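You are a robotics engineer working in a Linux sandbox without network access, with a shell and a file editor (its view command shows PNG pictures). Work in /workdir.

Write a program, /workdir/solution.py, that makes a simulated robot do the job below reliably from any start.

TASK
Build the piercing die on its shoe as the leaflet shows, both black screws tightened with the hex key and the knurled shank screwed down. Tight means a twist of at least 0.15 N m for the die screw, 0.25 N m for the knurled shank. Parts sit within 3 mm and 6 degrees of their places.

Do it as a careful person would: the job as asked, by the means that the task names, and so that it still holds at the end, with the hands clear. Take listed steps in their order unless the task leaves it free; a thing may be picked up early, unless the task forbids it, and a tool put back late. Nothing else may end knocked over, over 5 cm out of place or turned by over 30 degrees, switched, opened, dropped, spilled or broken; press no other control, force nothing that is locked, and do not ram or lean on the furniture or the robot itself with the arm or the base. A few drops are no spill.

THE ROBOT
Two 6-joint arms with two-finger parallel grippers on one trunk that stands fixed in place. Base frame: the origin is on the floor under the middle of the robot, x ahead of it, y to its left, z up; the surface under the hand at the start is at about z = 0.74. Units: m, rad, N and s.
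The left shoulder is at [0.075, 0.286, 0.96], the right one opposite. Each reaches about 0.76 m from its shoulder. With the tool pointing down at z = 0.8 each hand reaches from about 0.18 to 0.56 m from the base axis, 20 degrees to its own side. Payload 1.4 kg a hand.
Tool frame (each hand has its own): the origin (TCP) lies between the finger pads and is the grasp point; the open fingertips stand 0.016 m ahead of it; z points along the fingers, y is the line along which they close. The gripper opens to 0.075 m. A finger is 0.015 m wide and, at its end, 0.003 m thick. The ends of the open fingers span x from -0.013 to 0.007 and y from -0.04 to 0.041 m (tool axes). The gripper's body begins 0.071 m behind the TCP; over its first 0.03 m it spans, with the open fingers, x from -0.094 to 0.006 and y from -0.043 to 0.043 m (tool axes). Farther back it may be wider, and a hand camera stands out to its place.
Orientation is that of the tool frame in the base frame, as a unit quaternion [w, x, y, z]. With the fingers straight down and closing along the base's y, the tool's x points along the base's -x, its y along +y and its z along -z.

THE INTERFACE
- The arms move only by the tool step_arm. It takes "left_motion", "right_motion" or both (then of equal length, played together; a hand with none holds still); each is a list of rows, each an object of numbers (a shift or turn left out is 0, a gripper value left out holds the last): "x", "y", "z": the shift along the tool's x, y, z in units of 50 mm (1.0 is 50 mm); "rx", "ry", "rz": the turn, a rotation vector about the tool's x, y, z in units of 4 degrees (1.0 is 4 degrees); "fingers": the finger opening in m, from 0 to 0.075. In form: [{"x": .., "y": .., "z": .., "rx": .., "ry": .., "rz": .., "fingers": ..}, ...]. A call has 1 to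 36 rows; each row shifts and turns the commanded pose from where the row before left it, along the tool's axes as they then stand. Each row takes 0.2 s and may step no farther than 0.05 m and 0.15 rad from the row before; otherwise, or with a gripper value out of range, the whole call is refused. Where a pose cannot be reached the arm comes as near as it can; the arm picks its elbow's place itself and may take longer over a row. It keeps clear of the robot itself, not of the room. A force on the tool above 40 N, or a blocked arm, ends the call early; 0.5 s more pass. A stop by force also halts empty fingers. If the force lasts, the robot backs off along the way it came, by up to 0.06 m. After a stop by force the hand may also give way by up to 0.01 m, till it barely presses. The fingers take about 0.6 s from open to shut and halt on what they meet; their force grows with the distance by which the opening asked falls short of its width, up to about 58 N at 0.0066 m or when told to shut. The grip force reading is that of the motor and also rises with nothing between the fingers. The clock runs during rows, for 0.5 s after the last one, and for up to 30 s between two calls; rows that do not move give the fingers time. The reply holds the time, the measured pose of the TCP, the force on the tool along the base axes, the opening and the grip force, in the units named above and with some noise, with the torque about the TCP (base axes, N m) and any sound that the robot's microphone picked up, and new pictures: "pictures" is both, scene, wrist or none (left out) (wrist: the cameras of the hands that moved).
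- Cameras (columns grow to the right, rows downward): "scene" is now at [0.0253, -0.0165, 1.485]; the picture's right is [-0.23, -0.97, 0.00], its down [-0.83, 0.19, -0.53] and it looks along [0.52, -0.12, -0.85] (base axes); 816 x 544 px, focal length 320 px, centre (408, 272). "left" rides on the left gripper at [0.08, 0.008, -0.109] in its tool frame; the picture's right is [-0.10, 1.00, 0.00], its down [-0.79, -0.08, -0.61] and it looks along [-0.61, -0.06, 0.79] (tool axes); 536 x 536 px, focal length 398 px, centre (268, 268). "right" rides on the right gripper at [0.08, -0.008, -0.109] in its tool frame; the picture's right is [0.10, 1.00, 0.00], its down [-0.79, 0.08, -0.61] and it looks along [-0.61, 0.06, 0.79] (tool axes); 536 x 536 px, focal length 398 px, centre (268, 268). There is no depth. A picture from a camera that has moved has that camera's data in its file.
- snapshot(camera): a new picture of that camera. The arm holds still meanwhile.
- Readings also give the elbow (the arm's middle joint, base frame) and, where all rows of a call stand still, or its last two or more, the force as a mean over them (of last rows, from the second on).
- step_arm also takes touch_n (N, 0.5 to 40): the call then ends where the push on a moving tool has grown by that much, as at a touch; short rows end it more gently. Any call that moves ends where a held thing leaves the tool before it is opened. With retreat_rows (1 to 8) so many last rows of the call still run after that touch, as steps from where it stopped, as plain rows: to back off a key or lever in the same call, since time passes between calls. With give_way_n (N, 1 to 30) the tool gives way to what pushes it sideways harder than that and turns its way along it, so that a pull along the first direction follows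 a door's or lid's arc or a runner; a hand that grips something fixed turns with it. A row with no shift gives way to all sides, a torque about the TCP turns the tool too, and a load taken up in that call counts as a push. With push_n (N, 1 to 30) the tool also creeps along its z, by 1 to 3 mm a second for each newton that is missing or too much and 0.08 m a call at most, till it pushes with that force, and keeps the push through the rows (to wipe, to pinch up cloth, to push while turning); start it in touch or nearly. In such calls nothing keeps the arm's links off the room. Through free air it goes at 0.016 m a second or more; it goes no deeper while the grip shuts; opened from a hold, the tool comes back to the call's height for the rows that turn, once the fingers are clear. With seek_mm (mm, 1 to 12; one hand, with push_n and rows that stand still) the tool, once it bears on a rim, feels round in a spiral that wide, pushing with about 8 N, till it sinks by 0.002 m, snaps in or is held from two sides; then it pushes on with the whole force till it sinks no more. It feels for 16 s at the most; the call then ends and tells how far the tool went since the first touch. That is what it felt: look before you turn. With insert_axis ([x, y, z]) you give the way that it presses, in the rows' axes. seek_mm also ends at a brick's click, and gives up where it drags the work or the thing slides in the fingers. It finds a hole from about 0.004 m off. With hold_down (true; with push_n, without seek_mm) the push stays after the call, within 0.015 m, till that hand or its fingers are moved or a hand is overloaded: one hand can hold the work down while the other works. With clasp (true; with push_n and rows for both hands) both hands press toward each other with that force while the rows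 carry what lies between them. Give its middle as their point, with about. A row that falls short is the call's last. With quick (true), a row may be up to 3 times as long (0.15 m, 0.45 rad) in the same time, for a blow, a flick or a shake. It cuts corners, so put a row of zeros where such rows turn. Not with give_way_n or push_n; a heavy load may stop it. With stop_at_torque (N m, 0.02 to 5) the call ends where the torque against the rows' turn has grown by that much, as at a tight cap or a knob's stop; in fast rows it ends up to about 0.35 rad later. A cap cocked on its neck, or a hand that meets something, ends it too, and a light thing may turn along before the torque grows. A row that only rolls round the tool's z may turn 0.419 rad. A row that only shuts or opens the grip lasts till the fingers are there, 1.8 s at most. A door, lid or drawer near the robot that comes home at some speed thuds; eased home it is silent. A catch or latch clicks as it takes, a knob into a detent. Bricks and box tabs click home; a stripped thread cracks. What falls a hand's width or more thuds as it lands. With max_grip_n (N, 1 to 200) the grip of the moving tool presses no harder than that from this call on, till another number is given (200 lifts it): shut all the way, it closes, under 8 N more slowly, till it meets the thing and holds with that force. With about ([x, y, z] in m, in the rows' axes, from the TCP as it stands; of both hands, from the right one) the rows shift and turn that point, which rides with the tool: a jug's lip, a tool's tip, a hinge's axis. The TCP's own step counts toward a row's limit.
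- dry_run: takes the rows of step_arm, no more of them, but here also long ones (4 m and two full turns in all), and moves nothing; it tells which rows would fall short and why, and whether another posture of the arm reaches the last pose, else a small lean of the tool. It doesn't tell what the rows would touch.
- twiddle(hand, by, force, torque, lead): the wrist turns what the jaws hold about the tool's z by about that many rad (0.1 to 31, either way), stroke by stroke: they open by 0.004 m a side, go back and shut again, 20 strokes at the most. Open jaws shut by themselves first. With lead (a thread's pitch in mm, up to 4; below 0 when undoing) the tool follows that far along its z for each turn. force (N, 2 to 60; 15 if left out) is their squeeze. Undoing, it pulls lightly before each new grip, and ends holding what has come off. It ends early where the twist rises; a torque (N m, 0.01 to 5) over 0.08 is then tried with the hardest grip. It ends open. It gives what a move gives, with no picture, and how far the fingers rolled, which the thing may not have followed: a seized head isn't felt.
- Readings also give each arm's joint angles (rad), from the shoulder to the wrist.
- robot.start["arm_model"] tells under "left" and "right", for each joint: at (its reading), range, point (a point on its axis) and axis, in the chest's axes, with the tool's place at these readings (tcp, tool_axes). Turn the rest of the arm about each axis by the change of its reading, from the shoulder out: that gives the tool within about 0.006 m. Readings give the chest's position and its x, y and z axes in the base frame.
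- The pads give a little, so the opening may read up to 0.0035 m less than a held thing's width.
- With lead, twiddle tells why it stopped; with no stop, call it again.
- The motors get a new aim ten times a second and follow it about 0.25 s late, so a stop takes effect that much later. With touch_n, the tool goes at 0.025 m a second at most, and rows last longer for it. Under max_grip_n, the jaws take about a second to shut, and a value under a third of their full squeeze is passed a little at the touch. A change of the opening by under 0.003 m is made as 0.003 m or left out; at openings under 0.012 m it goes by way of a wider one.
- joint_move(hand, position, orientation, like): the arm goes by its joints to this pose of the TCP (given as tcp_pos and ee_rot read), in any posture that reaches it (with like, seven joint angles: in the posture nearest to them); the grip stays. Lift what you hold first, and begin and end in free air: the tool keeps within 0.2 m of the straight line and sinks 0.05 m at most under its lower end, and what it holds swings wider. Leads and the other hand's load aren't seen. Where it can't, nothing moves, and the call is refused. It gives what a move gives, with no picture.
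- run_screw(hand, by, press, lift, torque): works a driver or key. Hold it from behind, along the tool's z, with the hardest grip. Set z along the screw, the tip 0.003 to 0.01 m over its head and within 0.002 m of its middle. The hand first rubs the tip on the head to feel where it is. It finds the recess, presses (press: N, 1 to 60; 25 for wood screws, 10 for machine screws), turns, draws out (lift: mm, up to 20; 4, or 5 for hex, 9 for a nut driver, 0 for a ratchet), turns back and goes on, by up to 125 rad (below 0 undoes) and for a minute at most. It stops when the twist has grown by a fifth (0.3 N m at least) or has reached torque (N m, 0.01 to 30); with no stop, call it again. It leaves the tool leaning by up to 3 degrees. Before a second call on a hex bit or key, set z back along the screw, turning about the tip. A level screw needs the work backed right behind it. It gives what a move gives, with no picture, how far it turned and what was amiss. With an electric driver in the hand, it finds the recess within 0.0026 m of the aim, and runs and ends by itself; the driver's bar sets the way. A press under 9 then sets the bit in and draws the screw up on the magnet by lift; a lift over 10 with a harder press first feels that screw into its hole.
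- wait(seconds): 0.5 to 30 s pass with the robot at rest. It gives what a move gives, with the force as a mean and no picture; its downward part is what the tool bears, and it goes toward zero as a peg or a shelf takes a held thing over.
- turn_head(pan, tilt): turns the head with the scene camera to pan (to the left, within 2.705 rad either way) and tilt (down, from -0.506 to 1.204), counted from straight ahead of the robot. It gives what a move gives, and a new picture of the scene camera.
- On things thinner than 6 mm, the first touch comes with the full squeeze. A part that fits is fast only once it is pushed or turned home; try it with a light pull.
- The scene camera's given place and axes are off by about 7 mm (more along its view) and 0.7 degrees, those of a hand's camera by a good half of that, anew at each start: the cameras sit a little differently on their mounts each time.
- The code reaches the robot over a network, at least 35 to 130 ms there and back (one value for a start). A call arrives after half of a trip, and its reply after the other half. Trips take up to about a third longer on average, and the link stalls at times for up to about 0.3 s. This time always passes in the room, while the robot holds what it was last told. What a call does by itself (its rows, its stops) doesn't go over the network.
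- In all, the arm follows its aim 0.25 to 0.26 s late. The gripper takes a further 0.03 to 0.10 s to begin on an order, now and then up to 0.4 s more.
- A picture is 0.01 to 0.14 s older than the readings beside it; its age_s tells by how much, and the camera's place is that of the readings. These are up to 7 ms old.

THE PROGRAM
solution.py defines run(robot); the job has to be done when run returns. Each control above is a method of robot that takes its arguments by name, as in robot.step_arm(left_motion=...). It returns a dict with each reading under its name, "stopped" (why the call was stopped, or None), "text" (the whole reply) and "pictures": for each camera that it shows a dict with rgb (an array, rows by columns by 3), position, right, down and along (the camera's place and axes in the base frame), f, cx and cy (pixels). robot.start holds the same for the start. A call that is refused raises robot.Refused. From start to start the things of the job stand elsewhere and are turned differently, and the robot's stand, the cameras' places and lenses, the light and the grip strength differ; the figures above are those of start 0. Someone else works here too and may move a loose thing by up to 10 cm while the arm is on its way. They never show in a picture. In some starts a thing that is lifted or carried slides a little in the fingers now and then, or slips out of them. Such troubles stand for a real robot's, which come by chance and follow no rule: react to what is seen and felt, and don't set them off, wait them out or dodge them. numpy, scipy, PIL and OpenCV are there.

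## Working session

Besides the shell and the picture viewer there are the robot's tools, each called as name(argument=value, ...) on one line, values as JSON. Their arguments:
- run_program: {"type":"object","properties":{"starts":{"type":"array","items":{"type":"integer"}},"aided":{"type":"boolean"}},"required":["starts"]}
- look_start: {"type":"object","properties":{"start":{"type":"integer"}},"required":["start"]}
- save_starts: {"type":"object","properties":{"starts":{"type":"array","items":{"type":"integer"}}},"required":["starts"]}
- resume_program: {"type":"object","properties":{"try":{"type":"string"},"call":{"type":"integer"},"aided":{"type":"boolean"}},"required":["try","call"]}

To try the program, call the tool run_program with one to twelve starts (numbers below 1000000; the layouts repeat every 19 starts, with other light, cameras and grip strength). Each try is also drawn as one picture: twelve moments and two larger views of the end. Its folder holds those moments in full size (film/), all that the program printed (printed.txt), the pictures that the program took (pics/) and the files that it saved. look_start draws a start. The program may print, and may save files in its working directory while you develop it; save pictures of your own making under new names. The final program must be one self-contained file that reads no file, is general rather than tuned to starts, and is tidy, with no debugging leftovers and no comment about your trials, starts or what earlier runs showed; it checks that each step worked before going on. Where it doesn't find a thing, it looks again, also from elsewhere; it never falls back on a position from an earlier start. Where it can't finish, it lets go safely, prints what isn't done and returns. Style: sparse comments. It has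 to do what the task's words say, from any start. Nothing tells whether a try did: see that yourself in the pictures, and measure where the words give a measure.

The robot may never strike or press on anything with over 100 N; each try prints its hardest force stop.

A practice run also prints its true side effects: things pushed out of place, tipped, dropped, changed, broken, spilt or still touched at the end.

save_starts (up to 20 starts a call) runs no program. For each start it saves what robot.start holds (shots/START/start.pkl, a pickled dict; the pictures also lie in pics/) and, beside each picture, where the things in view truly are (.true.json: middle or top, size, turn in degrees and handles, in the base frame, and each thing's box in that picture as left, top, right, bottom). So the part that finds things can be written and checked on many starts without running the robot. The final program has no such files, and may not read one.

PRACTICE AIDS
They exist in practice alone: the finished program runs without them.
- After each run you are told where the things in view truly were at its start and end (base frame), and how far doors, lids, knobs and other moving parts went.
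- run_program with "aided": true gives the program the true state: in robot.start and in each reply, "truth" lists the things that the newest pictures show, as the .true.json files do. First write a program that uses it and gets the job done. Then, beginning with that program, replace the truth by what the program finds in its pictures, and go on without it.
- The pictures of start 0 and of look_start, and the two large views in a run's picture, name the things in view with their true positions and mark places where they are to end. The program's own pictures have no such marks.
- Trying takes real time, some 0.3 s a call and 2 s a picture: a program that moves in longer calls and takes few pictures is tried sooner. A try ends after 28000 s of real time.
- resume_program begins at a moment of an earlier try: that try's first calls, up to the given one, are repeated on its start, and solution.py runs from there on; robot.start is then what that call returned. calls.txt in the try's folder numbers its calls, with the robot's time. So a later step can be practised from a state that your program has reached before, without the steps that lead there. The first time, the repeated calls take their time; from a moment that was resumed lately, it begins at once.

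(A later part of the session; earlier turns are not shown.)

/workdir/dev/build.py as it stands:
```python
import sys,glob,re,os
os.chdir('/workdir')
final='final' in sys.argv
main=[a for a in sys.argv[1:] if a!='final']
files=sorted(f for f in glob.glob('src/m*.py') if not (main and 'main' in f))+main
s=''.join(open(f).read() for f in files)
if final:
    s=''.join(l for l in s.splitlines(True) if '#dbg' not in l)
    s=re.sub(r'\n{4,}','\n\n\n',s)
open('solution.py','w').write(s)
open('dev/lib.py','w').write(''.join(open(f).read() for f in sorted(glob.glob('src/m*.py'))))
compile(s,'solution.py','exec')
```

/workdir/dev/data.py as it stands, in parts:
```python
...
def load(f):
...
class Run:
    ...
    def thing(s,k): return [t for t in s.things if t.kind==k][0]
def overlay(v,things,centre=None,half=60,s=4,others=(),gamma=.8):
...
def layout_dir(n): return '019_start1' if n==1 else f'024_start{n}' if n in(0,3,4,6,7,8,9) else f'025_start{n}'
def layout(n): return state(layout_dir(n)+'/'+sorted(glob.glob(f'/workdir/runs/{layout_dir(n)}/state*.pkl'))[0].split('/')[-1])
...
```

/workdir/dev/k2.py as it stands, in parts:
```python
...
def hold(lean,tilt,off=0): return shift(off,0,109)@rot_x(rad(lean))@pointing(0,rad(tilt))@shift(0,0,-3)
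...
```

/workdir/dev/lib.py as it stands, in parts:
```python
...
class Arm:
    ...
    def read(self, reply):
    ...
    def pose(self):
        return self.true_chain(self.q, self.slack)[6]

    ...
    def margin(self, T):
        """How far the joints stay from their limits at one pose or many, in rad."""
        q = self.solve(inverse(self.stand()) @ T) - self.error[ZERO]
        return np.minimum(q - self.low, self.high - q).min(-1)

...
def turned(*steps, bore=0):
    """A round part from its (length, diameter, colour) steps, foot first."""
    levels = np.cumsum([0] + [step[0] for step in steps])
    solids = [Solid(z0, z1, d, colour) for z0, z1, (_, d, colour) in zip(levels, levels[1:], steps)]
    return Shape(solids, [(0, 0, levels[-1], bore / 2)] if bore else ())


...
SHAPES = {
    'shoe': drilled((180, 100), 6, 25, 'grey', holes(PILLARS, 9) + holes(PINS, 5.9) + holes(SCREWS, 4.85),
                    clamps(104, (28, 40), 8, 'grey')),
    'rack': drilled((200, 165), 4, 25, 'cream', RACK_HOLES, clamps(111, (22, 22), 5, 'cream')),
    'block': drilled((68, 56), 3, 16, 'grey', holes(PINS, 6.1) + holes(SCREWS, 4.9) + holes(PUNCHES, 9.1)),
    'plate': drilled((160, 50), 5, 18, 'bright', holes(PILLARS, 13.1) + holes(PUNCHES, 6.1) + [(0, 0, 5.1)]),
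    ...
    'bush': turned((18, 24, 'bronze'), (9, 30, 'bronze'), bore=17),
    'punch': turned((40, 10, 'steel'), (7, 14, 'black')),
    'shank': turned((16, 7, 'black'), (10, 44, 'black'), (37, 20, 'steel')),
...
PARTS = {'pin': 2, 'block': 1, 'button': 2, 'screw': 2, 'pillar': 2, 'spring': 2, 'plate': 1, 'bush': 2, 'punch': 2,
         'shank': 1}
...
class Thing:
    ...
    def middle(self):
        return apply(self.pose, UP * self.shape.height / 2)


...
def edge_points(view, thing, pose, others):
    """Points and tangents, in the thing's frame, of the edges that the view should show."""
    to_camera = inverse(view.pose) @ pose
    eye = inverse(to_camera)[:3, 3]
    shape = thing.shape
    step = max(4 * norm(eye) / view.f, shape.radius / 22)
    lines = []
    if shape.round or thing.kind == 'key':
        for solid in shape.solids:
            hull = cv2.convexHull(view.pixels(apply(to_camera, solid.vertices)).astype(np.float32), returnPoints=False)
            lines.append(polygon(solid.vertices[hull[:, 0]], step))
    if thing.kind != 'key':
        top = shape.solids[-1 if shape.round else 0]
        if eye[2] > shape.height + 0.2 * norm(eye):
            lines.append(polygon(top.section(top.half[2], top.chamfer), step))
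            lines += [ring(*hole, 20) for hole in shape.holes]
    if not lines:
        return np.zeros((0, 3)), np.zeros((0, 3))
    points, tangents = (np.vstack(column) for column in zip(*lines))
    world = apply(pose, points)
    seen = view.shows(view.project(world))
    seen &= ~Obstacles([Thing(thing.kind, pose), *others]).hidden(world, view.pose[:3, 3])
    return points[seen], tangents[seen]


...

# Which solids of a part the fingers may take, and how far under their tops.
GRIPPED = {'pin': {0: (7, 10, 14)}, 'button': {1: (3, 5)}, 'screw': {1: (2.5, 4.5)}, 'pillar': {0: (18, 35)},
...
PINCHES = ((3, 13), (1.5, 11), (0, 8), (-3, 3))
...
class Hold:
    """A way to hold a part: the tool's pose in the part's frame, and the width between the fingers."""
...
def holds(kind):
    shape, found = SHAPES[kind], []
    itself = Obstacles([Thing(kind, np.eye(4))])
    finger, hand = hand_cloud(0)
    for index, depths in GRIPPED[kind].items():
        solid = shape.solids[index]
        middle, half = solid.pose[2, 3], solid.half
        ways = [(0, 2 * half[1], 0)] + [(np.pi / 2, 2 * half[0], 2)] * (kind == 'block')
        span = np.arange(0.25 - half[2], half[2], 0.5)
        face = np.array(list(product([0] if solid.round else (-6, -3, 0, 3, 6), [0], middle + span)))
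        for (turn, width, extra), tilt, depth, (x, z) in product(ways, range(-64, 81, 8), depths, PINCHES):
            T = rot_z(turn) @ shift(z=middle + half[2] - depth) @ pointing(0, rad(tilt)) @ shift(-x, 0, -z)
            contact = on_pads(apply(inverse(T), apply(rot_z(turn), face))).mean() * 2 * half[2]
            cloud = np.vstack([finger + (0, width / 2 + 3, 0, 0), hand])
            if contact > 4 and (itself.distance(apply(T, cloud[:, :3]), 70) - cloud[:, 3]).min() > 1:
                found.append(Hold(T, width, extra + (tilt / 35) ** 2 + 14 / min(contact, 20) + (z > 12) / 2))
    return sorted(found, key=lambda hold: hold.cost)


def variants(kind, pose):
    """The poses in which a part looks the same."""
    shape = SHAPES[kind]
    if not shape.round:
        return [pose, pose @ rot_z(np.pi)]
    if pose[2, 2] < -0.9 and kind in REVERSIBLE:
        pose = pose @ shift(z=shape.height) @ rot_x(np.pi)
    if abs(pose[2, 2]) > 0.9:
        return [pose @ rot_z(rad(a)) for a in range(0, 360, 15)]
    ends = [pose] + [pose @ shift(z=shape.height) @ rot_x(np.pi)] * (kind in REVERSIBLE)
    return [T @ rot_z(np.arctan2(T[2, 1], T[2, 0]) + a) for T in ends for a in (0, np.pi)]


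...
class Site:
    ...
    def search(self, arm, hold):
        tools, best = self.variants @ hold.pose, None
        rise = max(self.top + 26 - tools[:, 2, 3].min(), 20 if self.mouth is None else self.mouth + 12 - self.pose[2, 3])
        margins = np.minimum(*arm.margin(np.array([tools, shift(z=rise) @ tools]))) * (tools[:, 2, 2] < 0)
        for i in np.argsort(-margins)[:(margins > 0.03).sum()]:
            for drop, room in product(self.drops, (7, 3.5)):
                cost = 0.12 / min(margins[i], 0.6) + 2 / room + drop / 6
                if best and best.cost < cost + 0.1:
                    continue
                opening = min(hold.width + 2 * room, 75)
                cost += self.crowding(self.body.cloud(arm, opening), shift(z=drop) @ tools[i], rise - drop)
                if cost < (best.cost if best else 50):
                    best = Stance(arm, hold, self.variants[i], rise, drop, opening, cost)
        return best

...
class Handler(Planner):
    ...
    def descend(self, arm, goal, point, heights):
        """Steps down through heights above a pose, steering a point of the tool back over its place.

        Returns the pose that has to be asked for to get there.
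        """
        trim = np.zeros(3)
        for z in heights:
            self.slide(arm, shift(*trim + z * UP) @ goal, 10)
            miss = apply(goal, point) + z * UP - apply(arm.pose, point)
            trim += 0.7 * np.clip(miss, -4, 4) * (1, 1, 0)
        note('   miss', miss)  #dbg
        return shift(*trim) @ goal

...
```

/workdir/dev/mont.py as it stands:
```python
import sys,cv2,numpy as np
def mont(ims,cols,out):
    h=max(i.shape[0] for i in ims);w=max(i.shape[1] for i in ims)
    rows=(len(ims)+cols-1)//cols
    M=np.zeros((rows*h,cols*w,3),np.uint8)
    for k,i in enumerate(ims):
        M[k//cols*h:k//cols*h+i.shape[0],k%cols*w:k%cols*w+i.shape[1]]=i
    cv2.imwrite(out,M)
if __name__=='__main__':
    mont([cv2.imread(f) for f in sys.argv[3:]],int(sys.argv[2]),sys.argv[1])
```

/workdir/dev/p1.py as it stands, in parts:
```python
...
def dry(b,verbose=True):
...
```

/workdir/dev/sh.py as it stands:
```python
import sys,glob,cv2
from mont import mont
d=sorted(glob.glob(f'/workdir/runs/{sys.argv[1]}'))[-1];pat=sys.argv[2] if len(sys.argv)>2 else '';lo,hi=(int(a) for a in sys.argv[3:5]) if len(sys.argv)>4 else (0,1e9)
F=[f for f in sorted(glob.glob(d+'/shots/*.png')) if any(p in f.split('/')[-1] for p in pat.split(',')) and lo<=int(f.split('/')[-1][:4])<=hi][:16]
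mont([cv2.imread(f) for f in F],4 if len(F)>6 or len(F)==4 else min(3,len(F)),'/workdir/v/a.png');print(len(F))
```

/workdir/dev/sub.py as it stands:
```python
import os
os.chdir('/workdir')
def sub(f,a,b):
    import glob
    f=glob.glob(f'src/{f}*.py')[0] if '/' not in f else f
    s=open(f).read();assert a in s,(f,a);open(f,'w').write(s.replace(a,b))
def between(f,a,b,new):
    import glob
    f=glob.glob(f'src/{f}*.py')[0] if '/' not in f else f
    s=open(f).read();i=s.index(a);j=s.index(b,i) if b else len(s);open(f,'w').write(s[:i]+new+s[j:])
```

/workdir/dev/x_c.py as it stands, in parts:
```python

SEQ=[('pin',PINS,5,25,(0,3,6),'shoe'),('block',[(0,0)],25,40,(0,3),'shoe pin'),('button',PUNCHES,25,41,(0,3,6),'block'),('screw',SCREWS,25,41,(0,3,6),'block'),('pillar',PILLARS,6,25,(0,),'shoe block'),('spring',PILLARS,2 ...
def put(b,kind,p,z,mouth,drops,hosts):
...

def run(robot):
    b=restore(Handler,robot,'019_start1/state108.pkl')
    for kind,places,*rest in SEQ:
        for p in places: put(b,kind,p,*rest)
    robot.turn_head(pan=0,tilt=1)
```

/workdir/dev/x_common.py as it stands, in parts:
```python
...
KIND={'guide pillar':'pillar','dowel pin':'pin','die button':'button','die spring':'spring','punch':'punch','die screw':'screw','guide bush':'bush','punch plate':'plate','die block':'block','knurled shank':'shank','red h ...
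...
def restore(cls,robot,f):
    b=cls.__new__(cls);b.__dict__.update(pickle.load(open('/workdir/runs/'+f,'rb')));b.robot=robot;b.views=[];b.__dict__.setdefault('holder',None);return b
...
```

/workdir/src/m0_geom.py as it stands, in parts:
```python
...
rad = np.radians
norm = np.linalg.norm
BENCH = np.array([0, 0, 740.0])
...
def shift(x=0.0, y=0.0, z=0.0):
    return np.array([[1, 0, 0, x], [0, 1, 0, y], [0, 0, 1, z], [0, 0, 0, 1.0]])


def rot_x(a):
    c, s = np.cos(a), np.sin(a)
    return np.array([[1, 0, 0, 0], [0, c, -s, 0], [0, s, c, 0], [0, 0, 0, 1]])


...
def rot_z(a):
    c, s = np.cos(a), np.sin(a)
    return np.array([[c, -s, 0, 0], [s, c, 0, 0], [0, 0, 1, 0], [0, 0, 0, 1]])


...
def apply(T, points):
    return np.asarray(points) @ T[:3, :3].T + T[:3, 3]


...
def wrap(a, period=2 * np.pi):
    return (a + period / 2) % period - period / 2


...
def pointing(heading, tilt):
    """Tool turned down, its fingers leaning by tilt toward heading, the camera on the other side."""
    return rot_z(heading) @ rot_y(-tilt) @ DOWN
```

```bash
cd /workdir && export OMP_NUM_THREADS=1 OPENBLAS_NUM_THREADS=1 && PYTHONPATH=dev python - <<'E'
from sub import *
sub('m8',"trim += 0.7 * np.clip(miss, -4, 4) * (1, 1, 0)","trim += 0.7 * np.clip(miss, -4, 4)")
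s=open('dev/x_c.py').read()
s=s[:s.index('def run')]+'''def run(robot):
    b=restore(Handler,robot,'034_start1/state266.pkl')
    for kind,places,*rest in SEQ[4:]:
        for p in places: put(b,kind,p,*rest)
    robot.turn_head(pan=0,tilt=1)
'''
open('dev/x_c.py','w').write(s)
E
python dev/build.py dev/x_common.py dev/x_c.py
```

```text
(no output)
```

resume_program(try="034_start1", call=266)

```text
start 1: the program ran to its end; ended at 820 s after 332 calls; force stops 0; side effects: none; picture: runs/035_start1/film.png
truly, at the start (base frame, m): guide pillar middle [0.493, 0.22, 0.801], turned -90.0 degrees; dowel pin middle [0.571, 0.049, 0.757], turned -74.0 degrees; die button middle [0.655, 0.178, 0.752], turned 39.0 degrees; die spring middle [0.592, -0.161, 0.765], turned 62.0 degrees; punch middle [0.355, -0.022, 0.764], turned 161.0 degrees; guide pillar middle [0.493, 0.17, 0.801], turned -90.0 degrees; dowel pin middle [0.605, 0.137, 0.757], turned 37.0 degrees; die button middle [0.375, 0.023, 0.752], turned -173.0 degrees; die spring middle [0.535, -0.288, 0.765], turned 70.0 degrees; guide bush middle [0.48, -0.378, 0.753], turned -77.0 degrees; punch middle [0.273, -0.118, 0.764], turned -120.0 degrees; die block middle [0.356, -0.33, 0.748], turned 153.0 degrees; punch plate middle [0.361, -0.175, 0.749], turned 80.0 degrees; die screw middle [0.599, -0.094, 0.745], turned 7.0 degrees; die screw middle [0.57, 0.097, 0.745], turned -115.0 degrees; knurled shank middle [0.651, 0.09, 0.759], turned 116.0 degrees
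truly, at the end (base frame, m): guide pillar middle [0.458, -0.168, 0.8], turned -78.0 degrees; dowel pin middle [0.476, -0.087, 0.763], turned -90.0 degrees; die button middle [0.458, -0.122, 0.778], turned 23.0 degrees; die spring middle [0.457, -0.169, 0.79], turned 63.0 degrees; guide bush middle [0.458, -0.053, 0.829], turned -105.0 degrees; punch middle [0.458, -0.123, 0.82], turned -34.0 degrees; guide pillar middle [0.458, -0.052, 0.8], turned -122.0 degrees; dowel pin middle [0.44, -0.133, 0.762], turned -23.0 degrees; die button middle [0.458, -0.098, 0.778], turned -39.0 degrees; die spring middle [0.458, -0.053, 0.79], turned 100.0 degrees; guide bush middle [0.458, -0.168, 0.829], turned -57.0 degrees; punch middle [0.458, -0.098, 0.82], turned 120.0 degrees; die block middle [0.458, -0.11, 0.773], turned -90.0 degrees; punch plate middle [0.458, -0.111, 0.824], turned 90.0 degrees; die screw middle [0.44, -0.087, 0.779], turned 150.0 degrees; die screw middle [0.57, 0.097, 0.745], turned -115.0 degrees
```

```bash
cd /workdir && cat runs/035_start1/notes.txt | cut -c1-170; cd dev && python sh.py 035_start1 after
```

```text
pillar plan left 3.02 tilt 40 [ -5.92   0.   101.39] drop 0 direct
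  spot pillar q 0.08 0.85 share 0.79 110 [ 0.5 -1.   0. ] [-0.12  0.57 -0.04 -0.07]
   miss [-0.11 -0.6  -0.39]
  grip 15.2 16.0 [ 0.4  -0.82  0.29 -0.03  0.13  0.03]
  in hand 0.87 99 [ 0.07 -0.24  0.05  0.15 -1.37 -0.08] 15.2
  host ['shoe', 'block'] 0.78 72 [ 0.85  1.91 -0.42  0.05  0.29 -0.05]
   miss [ 0.65 -0.72 -0.77]
   down 1.55 -1 [-1.47  1.36] F [ 0.1 -1.2 -0.3]
== state 290 pillar
pillar plan left 2.14 tilt 24 [ -3.1    0.   102.66] drop 0 direct
  spot pillar q 0.62 0.83 share 0.86 103 [-4. -1.  0.] [ 0.87 -0.28 -0.15  0.32]
   miss [-0.19 -0.58  0.19]
  grip 15.2 16.0 [-0.    0.71 -0.01  0.04 -0.08  0.24]
  in hand 0.85 102 [-0.51 -0.24 -0.22 -0.45 -0.55  0.22] 15.0
  host ['shoe', 'block'] 0.82 263 [ 0.35  0.83 -0.18  0.05  0.06  0.06]
   miss [-1.42  1.55 -0.57]
   down 1.19 -1 [-1.69  2.21] F [-0.2 -0.4  0.2]
== state 313 pillar
spring plan right 2.14 tilt 16 [-3.71  0.   42.06] drop 0 direct
  spot spring q 2.06 1.0 share 0.45 173 [3.5 0.5 0. ] [-0.41 -0.35 -1.44  0.44]
   miss [-0.45 -0.31 -0.6 ]
  grip 30.4 32.0 [-0.76  0.38 -0.53  0.06  0.07  0.24]
  in hand 0.54 126 [ 0.44  0.76  0.27  0.02 -3.69  0.03] 30.4
  host ['pillar'] 0.92 61 [ 0.59  1.01 -0.   -0.09 -0.02  0.  ]
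   miss [ 0.61 -0.52 -0.05]
   down 89.89 85.16 [ 0.72 -0.52] F [1.7 1.6 7.7]
  PECK 0 0 89.89
   miss [ 0.7   0.52 -0.81]
   down 87.71 82.05 [ 1.61 -0.02] F [ 2.  -0.7  9.5]
  PECK -2.97 0.42 87.71
   miss [ 0.18  0.07 -1.64]
   down 89.32 83.66 [ 2.34 -0.13] F [2.7 1.4 8.1]
  PECK -1.85 -2.36 89.32
   miss [-0.29  0.18 -0.55]
   down 88.82 84.35 [ 2.96 -0.04] F [3.4 0.6 8.9]
  PECK 1.12 -2.78 88.82
   miss [ 0.14  0.5  -0.72]
   down 1.74 -1 [ 0.98 -1.21] F [-1.2 -0.2  1.4]
== state 383 spring
spring plan right 1.91 tilt 8 [-3.39  0.   42.55] drop 0 direct
  spot spring q 1.99 1.0 share 0.51 167 [1.5 0.5 0. ] [-0.64 -0.12 -1.99 -0.08]
   miss [-0.42 -0.92 -0.51]
  grip 30.8 32.0 [-0.45  0.95 -0.15 -0.03  0.03 -0.08]
  in hand 0.72 121 [ 0.39  0.76 -0.02  0.36 -3.42 -0.06] 30.8
  host ['pillar'] 0.78 58 [ 1.78  0.06 -0.   -0.11 -0.1   0.  ]
   miss [-1.75 -0.41 -2.09]
   down 91.48 86.95 [ 1.49 -3.05] F [7.  3.7 6.6]
  PECK 0 0 91.48
   miss [-1.38  1.44 -2.45]
   down 91.08 86.62 [ 1.62 -3.01] F [4.9 2.9 8.5]
  PECK -2.97 0.42 91.08
   miss [ 0.25  1.5  -1.6 ]
   down 90.89 85.45 [-0.09 -2.85] F [5.1 3.2 6.8]
  PECK -1.85 -2.36 90.89
   miss [-0.59  1.14 -0.85]
   down 92.18 87.01 [ 0.98 -2.94] F [5.4 3.3 7.1]
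  PECK 1.12 -2.78 92.18
   miss [-0.12  1.94 -0.9 ]
   down 92.05 87.58 [ 1.07 -3.02] F [5.2 2.7 7. ]
  PECK 2.97 -0.42 92.05
   miss [1.44 2.64 2.19]
   down 0.91 -1 [-0.43 -4.07] F [-3.5 -1.9  0. ]
== state 449 spring
plate plan right 2.22 tilt 8 [-1.11  0.   17.92] drop 0 direct
  spot plate q 1.94 0.94 share 0.98 192 [-1.  5.  0.] [ 0.91 -2.14  1.31 -0.14]
   miss [ 0.22 -0.81 -0.12]
  grip 49.8 50.0 [-0.62  0.05 -0.02  0.13  0.02 -0.05]
  in hand 0.96 168 [-0.9   0.33  0.45  0.09 -0.09 -0.13] 49.8
  host ['pillar', 'pillar'] 0.0 0 [0. 0. 0. 0. 0. 0.]
   miss [0.51 0.9  0.06]
   down 0.91 -1 [ 0.02 -2.04] F [ 0.1 -0.3  0.7]
== state 477 plate
bush plan right 3.69 tilt 0 [ 1.5  0.  33. ] drop 6 direct
  spot bush q 2.35 1.0 share 0.6 155 [ 0. -2.  0.] [-0.1  -0.02 -0.35 -0.36]
   miss [-0.7   0.26 -0.82]
  grip 27.2 30.0 [-0.08  0.41  0.42  0.13  0.24 -0.03]
  in hand 0.55 119 [ 1.91  0.4   0.38 -0.19 -0.23 -0.01] 27.2
  host ['pillar'] 0.79 24 [ 0.45  0.53 -0.49 -0.   -0.04 -0.  ]
   miss [-0.26  1.12  0.41]
   down 2.12 -1 [ 0.23 -3.98] F [ 0.3 -0.1  1.3]
== state 508 bush
bush plan right 3.82 tilt 0 [ 1.5  0.  33. ] drop 6 direct
  spot bush q 2.48 1.0 share 0.63 158 [1.  0.5 0. ] [-0.11 -0.1   1.27 -0.51]
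   miss [ 0.36  0.2  -0.11]
  grip 27.8 30.0 [ 0.73  0.28  0.87 -0.01 -0.25 -0.03]
  in hand 0.76 119 [ 1.03  0.26 -0.67  0.03 -2.62 -0.03] 27.8
  host ['pillar'] 0.88 26 [ 0.62 -0.66  0.5   0.   -0.03 -0.01]
   miss [-0.45 -0.58 -1.65]
   down 21.6 17.0 [-1.02 -1.88] F [ 0.3 -0.3  1.5]
== state 532 bush
punch plan right 4.1 tilt 0 [ 1.5  0.  55. ] drop 4 direct
  spot punch q 2.2 1.0 share 0.67 88 [0. 1. 0.] [-0.54  0.29  0.18  0.03]
   miss [-0.11  0.41 -0.43]
  grip 12.4 14.0 [0.08 0.48 0.63 0.38 0.24 0.05]
  in hand 0.69 62 [-0.56  0.26 -0.27  0.26  0.05  0.01] 12.4
  host ['plate'] 0.94 125 [ 1.12 -1.53  0.41  0.06  0.06  0.02]
   miss [-1.59  0.23 -1.98]
   down 2.49 -1 [ 0.72 -2.92] F [0.  0.9 1.7]
== state 564 punch
punch plan right 4.12 tilt 0 [ 1.5  0.  55. ] drop 4 direct
  spot punch q 2.29 1.0 share 0.71 90 [0. 3. 0.] [ 0.47  0.1   0.1  -0.14]
   miss [-0.23 -0.28 -0.7 ]
  grip 12.4 14.0 [-0.23  0.01 -0.7   0.13 -0.01  0.02]
  in hand 0.81 64 [ 0.57  0.18 -0.76  0.43  0.07 -0.01] 12.4
  host ['plate'] 0.96 101 [ 0.95 -1.6   0.84  0.1   0.02 -0.02]
   miss [-0.52  0.59 -0.53]
   down 2.59 -1 [ 0.53 -2.45] F [0.1 0.  0.7]
== state 597 punch
9
```

View /workdir/v/a.png

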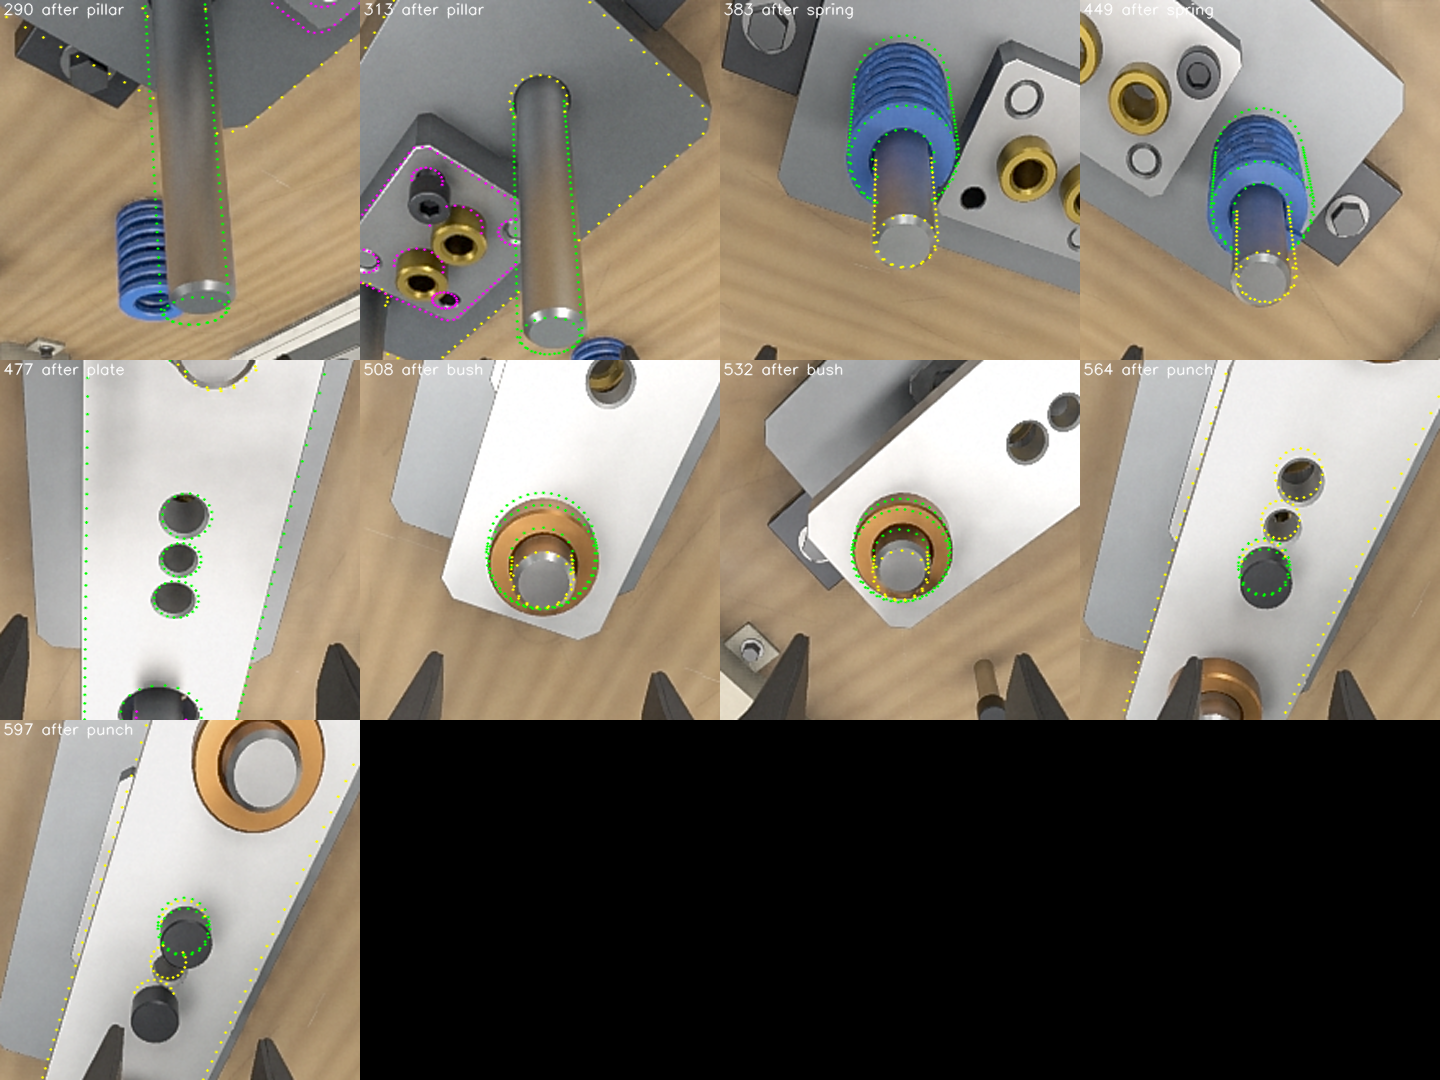

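```bash
cd /workdir/dev && ls ../runs/035_start1/shots | grep png | tr '\n' ' '; cat > q1.py <<'E'
from data import *
import sys
def ld(run,pat): return pickle.load(open(sorted(glob.glob(f'/workdir/runs/{run}/shots/{pat}*.pkl'))[0],'rb'))
if __name__=='__main__':
    ims=[]
    F=[f for f in sorted(glob.glob('../runs/035_start1/shots/*.pkl'))]
    for f in F:
        d=pickle.load(open(f,'rb'));t=d['things'][0]
        if t.kind in('spring','punch') and d['tag'] in('spot','host'):
            ims.append(overlay(d['view'],[t],t.middle,half=80,s=3))
    mont(ims,4,'../v/a.png')
E
python q1.py
```

```text
0268_026_spot.png 0277_027_host.png 0290_028_after.png 0292_029_spot.png 0301_030_host.png 0313_031_after.png 0316_032_spot.png 0325_033_host.png 0383_034_after.png 0385_035_spot.png 0394_036_host.png 0449_037_after.png 0451_038_spot.png 0460_039_host.png 0477_040_after.png 0479_041_spot.png 0488_042_host.png 0508_043_after.png 0510_044_spot.png 0519_045_host.png 0532_046_after.png 0534_047_spot.png 0543_048_host.png 0564_049_after.png 0566_050_spot.png 0575_051_host.png 0597_052_after.png 
```

View /workdir/v/a.png

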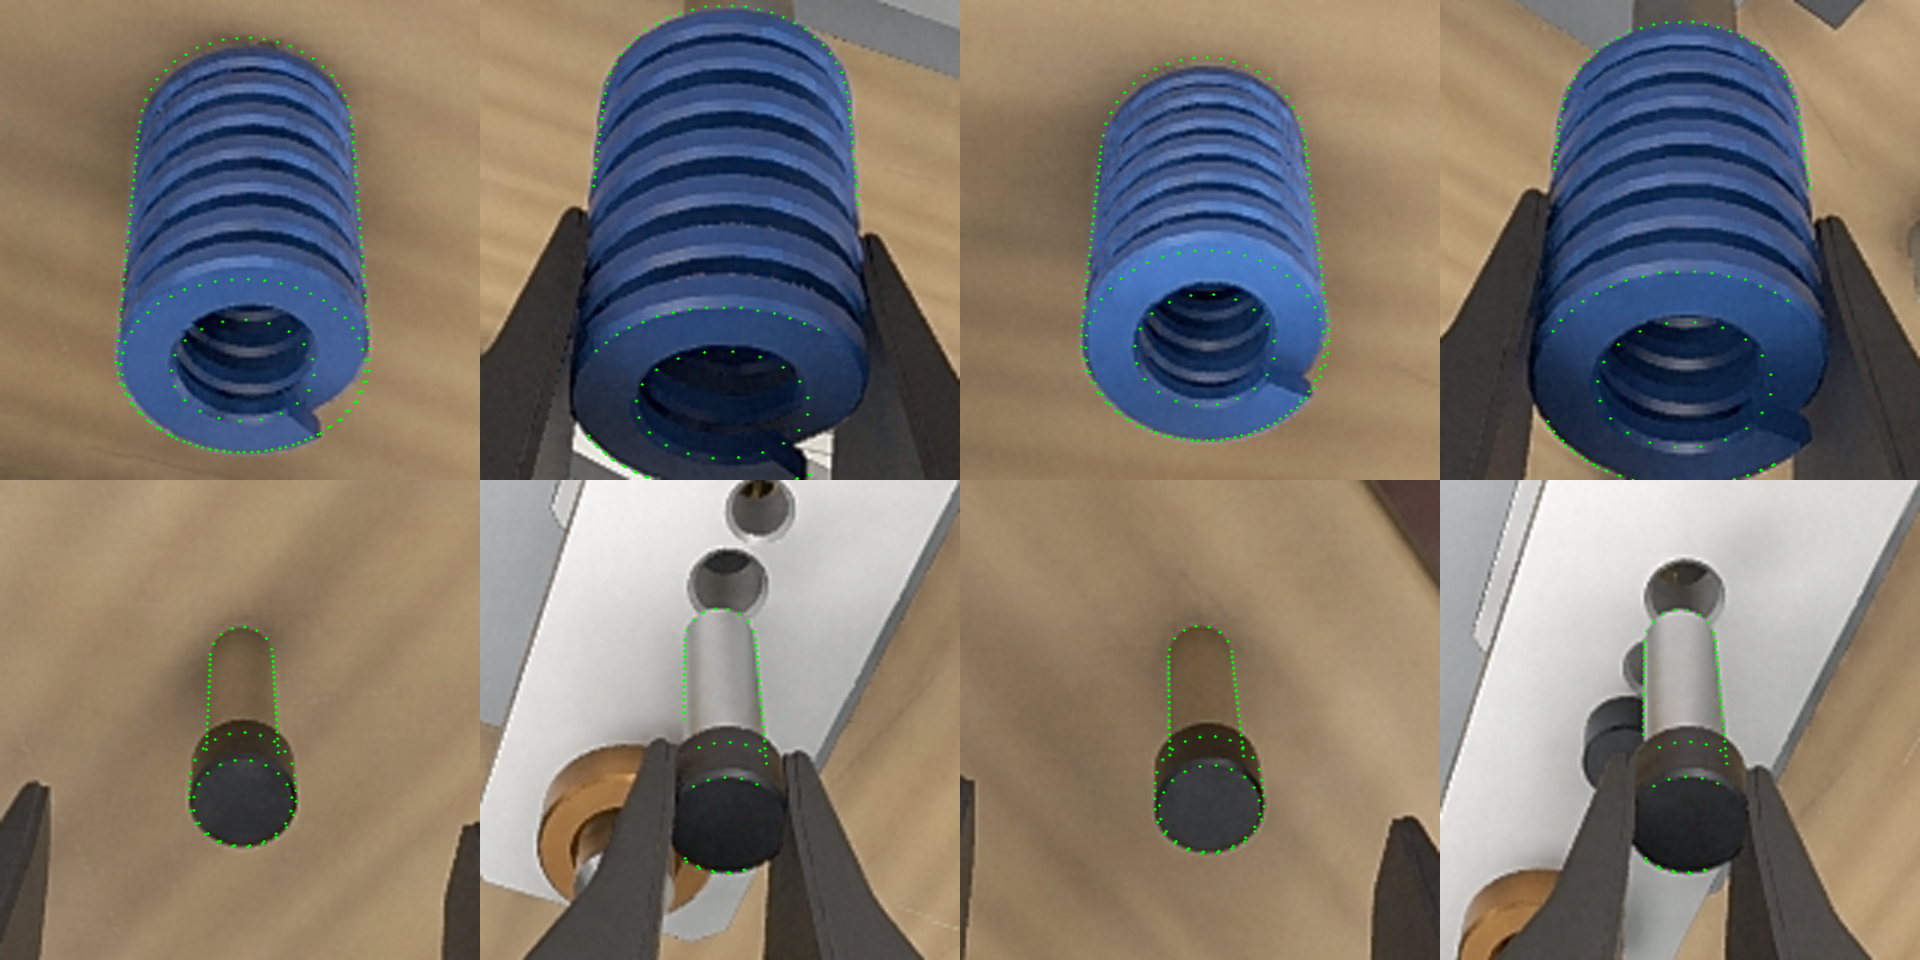

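```bash
cd /workdir/dev
cat > k4.py <<'E'
from data import *
B=[np.array([60,300.]),np.array([60,-300.])]
for n in range(19):
    r=Run(layout_dir(n));o=[]
    for t in r.truth:
        k=KIND[t['name']];c=np.array(t['centre'])*1e3-BENCH
        if k in PARTS and (t['tilt']>10 or k in('shank',) or (k!='pillar' and c[2]>SHAPES[k].height/2+3)):
            d=min((c[:2]-b for b in B),key=norm)
            o.append(f"{k} r{norm(d):.0f} z{c[2]:.0f} t{t['tilt']:.0f} a{wrap(t['yaw']-np.degrees(np.arctan2(d[1],d[0])),360):.0f}")
    print(n,len(r.truth),'; '.join(o))
print(r.truth[0])
E
python k4.py
```

```text
0 16 screw r390 z5 t81 a-75; screw r338 z5 t81 a-171
1 0 
2 16 button r344 z9 t87 a86; screw r301 z5 t81 a-104; screw r437 z5 t81 a-108
3 16 screw r383 z5 t81 a35; screw r513 z5 t81 a-172
4 16 screw r384 z5 t81 a118; screw r551 z5 t81 a-177
5 16 screw r473 z5 t81 a-130; screw r539 z5 t81 a8
6 16 screw r286 z5 t81 a0; screw r340 z5 t81 a162
7 16 screw r261 z5 t81 a-123; screw r569 z5 t81 a128
8 16 screw r226 z5 t81 a-101; screw r228 z5 t81 a101
9 16 screw r544 z5 t81 a-162; screw r303 z5 t81 a-40
10 17 pin r461 z5 t90 a93; screw r643 z5 t81 a-23; shank r617 z19 t108 a160; screw r542 z5 t81 a80
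11 16 pin r438 z5 t90 a70; screw r331 z5 t81 a-154; screw r507 z5 t81 a54
12 16 screw r367 z5 t81 a-164; screw r630 z5 t81 a-8
13 16 screw r358 z5 t81 a-108; screw r535 z5 t81 a-112
14 17 screw r306 z5 t81 a158; screw r579 z5 t81 a98; shank r336 z19 t108 a-170
15 16 screw r401 z5 t81 a118; screw r304 z5 t81 a-172
16 17 screw r490 z5 t81 a127; screw r359 z5 t81 a-30; shank r183 z19 t108 a46
17 16 screw r264 z5 t81 a-110; screw r336 z5 t81 a-31
18 16 screw r239 z5 t81 a-106; screw r396 z5 t81 a40
{'name': 'guide pillar', 'centre': [0.493, 0.22, 0.801], 'size': [0.016, 0.016, 0.11], 'yaw': -90.0, 'tilt': 0, 'foot_top_z': [0.746, 0.856]}
```

```bash
cd /workdir && export OMP_NUM_THREADS=1 OPENBLAS_NUM_THREADS=1 && PYTHONPATH=dev python - <<'E'
from sub import *
sub('m3',"turned((40, 10, 'steel'), (7, 14, 'black'))","turned((37, 10, 'steel'), (10, 14, 'black'))")
sub('m4_',"""    world = apply(pose, points)
""","""    if thing.kind == 'spring':  # its coil ends lie under its full height
        points[:, 2] = points[:, 2].clip(3, shape.height - 3)
    world = apply(pose, points)
""")
between('m7',"# Which solids","PINCHES",'''# Which solids of a part the fingers may take, and how far under their tops (or, below 0, over their feet).
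GRIPPED = {'pin': {0: (7, 10, 14)}, 'button': {1: (3, 5), 0: (-7,)}, 'screw': {1: (2.5, 4.5), 0: (-10,)},
           'pillar': {0: (18, 35, 55)}, 'spring': {0: (10, 18)}, 'bush': {1: (3, 5), 0: (-8,)},
           'punch': {1: (4, 6), 0: (-20,)}, 'shank': {2: (10, 18), 1: (5,)}, 'block': {0: (6, 8)}, 'plate': {0: (8, 10)}}
''')
between('m7',"            T = rot_z(turn) @","            contact =","""            end = rot_z(turn) @ shift(z=middle) @ rot_x(np.pi * (depth < 0))
            T = end @ shift(z=half[2] - abs(depth)) @ pointing(0, rad(tilt)) @ shift(-x, 0, -z)
""")
sub('m7',"""    return sorted(found, key=lambda hold: hold.cost)""","""    if shape.round and shape.height < 66:
        for side, (x, z) in product((-1, 1), PINCHES[:3]):
            T = shift(z=shape.height / 2) @ rot_x(side * np.pi / 2) @ shift(-x, 0, -z)
            found.append(Hold(T, shape.height, 3 + z / 6))
    return sorted(found, key=lambda hold: hold.cost)""")
sub('m7',"""T @ rot_z(np.arctan2(T[2, 1], T[2, 0]) + a) for T in ends for a in (0, np.pi)]""","""T @ rot_z(np.arctan2(T[2, 1], T[2, 0]) + rad(a)) for T in ends for a in range(0, 360, 15)]""")
sub('m7',"""        margins = np.minimum(*arm.margin(np.array([tools, shift(z=rise) @ tools]))) * (tools[:, 2, 2] < 0)
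        for i in np.argsort(-margins)[:(margins > 0.03).sum()]:
            for drop, room in product(self.drops, (7, 3.5)):
                cost = 0.12 / min(margins[i], 0.6) + 2 / room + drop / 6
""","""        margins = np.minimum(*arm.margin(np.array([tools, shift(z=rise) @ tools])))
        usable = (margins > 0.03) & (tools[:, 2, 2] < -0.15) & (abs(tools[:, 2, 1]) < 0.6)
        strain = 0.12 / margins.clip(0.01, 0.6) + 8 * abs(tools[:, 2, 1])
        for i in np.nonzero(usable)[0][np.argsort(strain[usable])]:
            for drop, room in product(self.drops, (7, 3.5)):
                cost = strain[i] + 2 / room + drop / 6
""")
sub('m7',"""        rise = max(self.top + 26 - tools[:, 2, 3].min(), 20 if""","""        rise = max(self.top + 26 - np.median(tools[:, 2, 3]), 20 if""")
E
python dev/build.py dev/x_common.py dev/x_c.py && cd dev && cat > p2.py <<'E'
from p1 import *
import sys
from multiprocessing import Pool
def job(n):
    b=layout(n);t0=time.time()
    for t in b.things:
        if t.kind in SHAPES: t.shape=SHAPES[t.kind]
    B=[a.base[:2] for a in b.arms]
    s=[t for t in b.things if t.kind=='shank']
    h=''
    if s: d=min((s[0].middle[:2]-x for x in B),key=norm);h=f'shank r{norm(d):.0f} t{np.degrees(np.arccos(s[0].pose[2,2])):.0f} a{np.degrees(wrap(np.arctan2(s[0].pose[1,2],s[0].pose[0,2])-np.arctan2(d[1],d[0]))):.0f}'
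    o=dry(b,False);print(n,h,f'{time.time()-t0:.0f}s\n   '+'\n   '.join(o),flush=True)
if __name__=='__main__':
    with Pool(2) as p: p.map(job,[int(a) for a in sys.argv[1:]] or range(19),1)
E
sed -i "s/('punch',PUNCHES,53,93/('punch',PUNCHES,56,93/" p1.py x_c.py; timeout 560 python p2.py
```

```text
0 shank r389 t108 a151 12s
   screw r c16.2 a-116 (5.6,0.5,0.5) drop0 4s from [379.  70.   6.] VIA [345. 161.   4.] 0.2
1 shank r624 t108 a115 12s
   screw r c14.7 a-56 (4.3,0.5,0.5) drop0 3s from [589. -98.   6.] VIA [292. 112.   4.] 0.2
3 shank r495 t108 a135 12s
   screw r c16.7 a-116 (5.6,1.1,0.6) drop0 2s from [518. -62.   6.] VIA [ 292. -122.    4.] 0.2
2 shank r220 t108 a-42 13s
   button l c9.3 a64 (6.0,1.7,1.6) drop6 0s
   screw r c16.2 a-116 (5.6,0.5,0.6) drop0 3s from [220. -60.   6.] VIA [ 405. -289.    4.] 0.2
   punch NO WAY [ 798.51 -558.21    6.19]
4 shank r295 t108 a59 14s
   screw l c15.0 a-124 (5.1,0.5,0.6) drop0 3s from [344. -38.   6.] VIA [278.   7.   4.] 0.2
   screw l c16.0 a-116 (5.6,0.5,0.5) drop0 2s from [534.  25.   6.] VIA [292.  82.   4.] 0.2
   bush NO WAY [ 753.68 -399.72   13.5 ]
5 shank r518 t108 a23 14s
   screw l c16.9 a80 (7.0,0.6,0.5) drop0 2s from [508. 164.   6.] VIA [233.  37.   4.] 0.2
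   shank l c11.6 a80 (6.7,4.4,0.5) drop0 0s
6 shank r406 t0 a24 7s
   screw r c10.1 a64 (6.2,3.0,1.0) drop3 0s
7 shank r451 t108 a168 11s
   screw l c15.1 a-124 (5.1,0.7,0.5) drop0 4s from [314. 241.   6.] VIA [285.  -6.   4.] 0.2
8 shank r595 t108 a-33 8s
   shank NO WAY [610.74  75.48  19.06]
9 shank r363 t108 a37 11s
   screw l c14.9 a-124 (5.1,0.5,0.5) drop0 3s from [550.  82.   6.] VIA [330.  84.   4.] 0.2
   screw l c12.4 a-40 (4.6,0.8,7.1) drop6 1s
10 shank r617 t108 a160 9s
   screw NO WAY [685.23 146.74   6.13]
   shank l c15.7 a-64 (4.7,0.5,0.5) drop0 2s from [632.  67.  19.] VIA [390. -20.  29.] -0.3
11 shank r290 t108 a-24 13s
   pin NO WAY [ 471.21 -155.81    5.  ]
   screw r c16.9 a-116 (5.6,1.0,0.7) drop0 2s from [ 332. -114.    6.] VIA [312. 108.   4.] 0.2
   shank r c11.7 a80 (6.7,4.4,0.6) drop0 0s
12 shank r588 t108 a62 13s
   button NO WAY [ 671.52 -506.7    12.5 ]
   screw l c14.8 a-40 (3.8,1.1,0.5) drop0 8s from [630.  15.   6.] VIA [ 352. -227.    4.] 0.2
   shank l c11.0 a80 (6.2,4.3,0.5) drop0 0s
13 shank r423 t108 a96 8s
   screw l c20.2 a80 (7.6,2.7,0.5) drop0 3s from [588. 158.   6.] VIA [345. 296.   4.] 0.2
14 shank r347 t108 a-106 11s
   screw l c16.0 a-124 (5.1,0.8,0.6) drop0 2s from [575.  -7.   6.] VIA [353. 328.   4.] 0.2
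15 shank r596 t108 a-26 10s
   screw l c16.4 a-116 (5.6,0.9,0.5) drop0 3s from [348. 266.   6.] VIA [345. 386.   4.] 0.2
   shank NO WAY [607.48 -63.45  19.06]
16 shank r771 t108 a-43 12s
   screw NO WAY [205.08 402.74  14.5 ]
   screw l c19.6 a100 (6.8,1.8,0.8) drop0 1s from [403. 368.   6.] VIA [337.  -8.   4.] 0.2
   pillar NO WAY [ 167.71 -324.68    8.  ]
   punch NO WAY [ 157.75 -141.1     6.19]
   shank NO WAY [ 828.91 -357.54   19.06]
17 shank r330 t108 a17 10s
   
18 shank r589 t108 a102 10s
   screw NO WAY [376.96  66.51   6.13]
```

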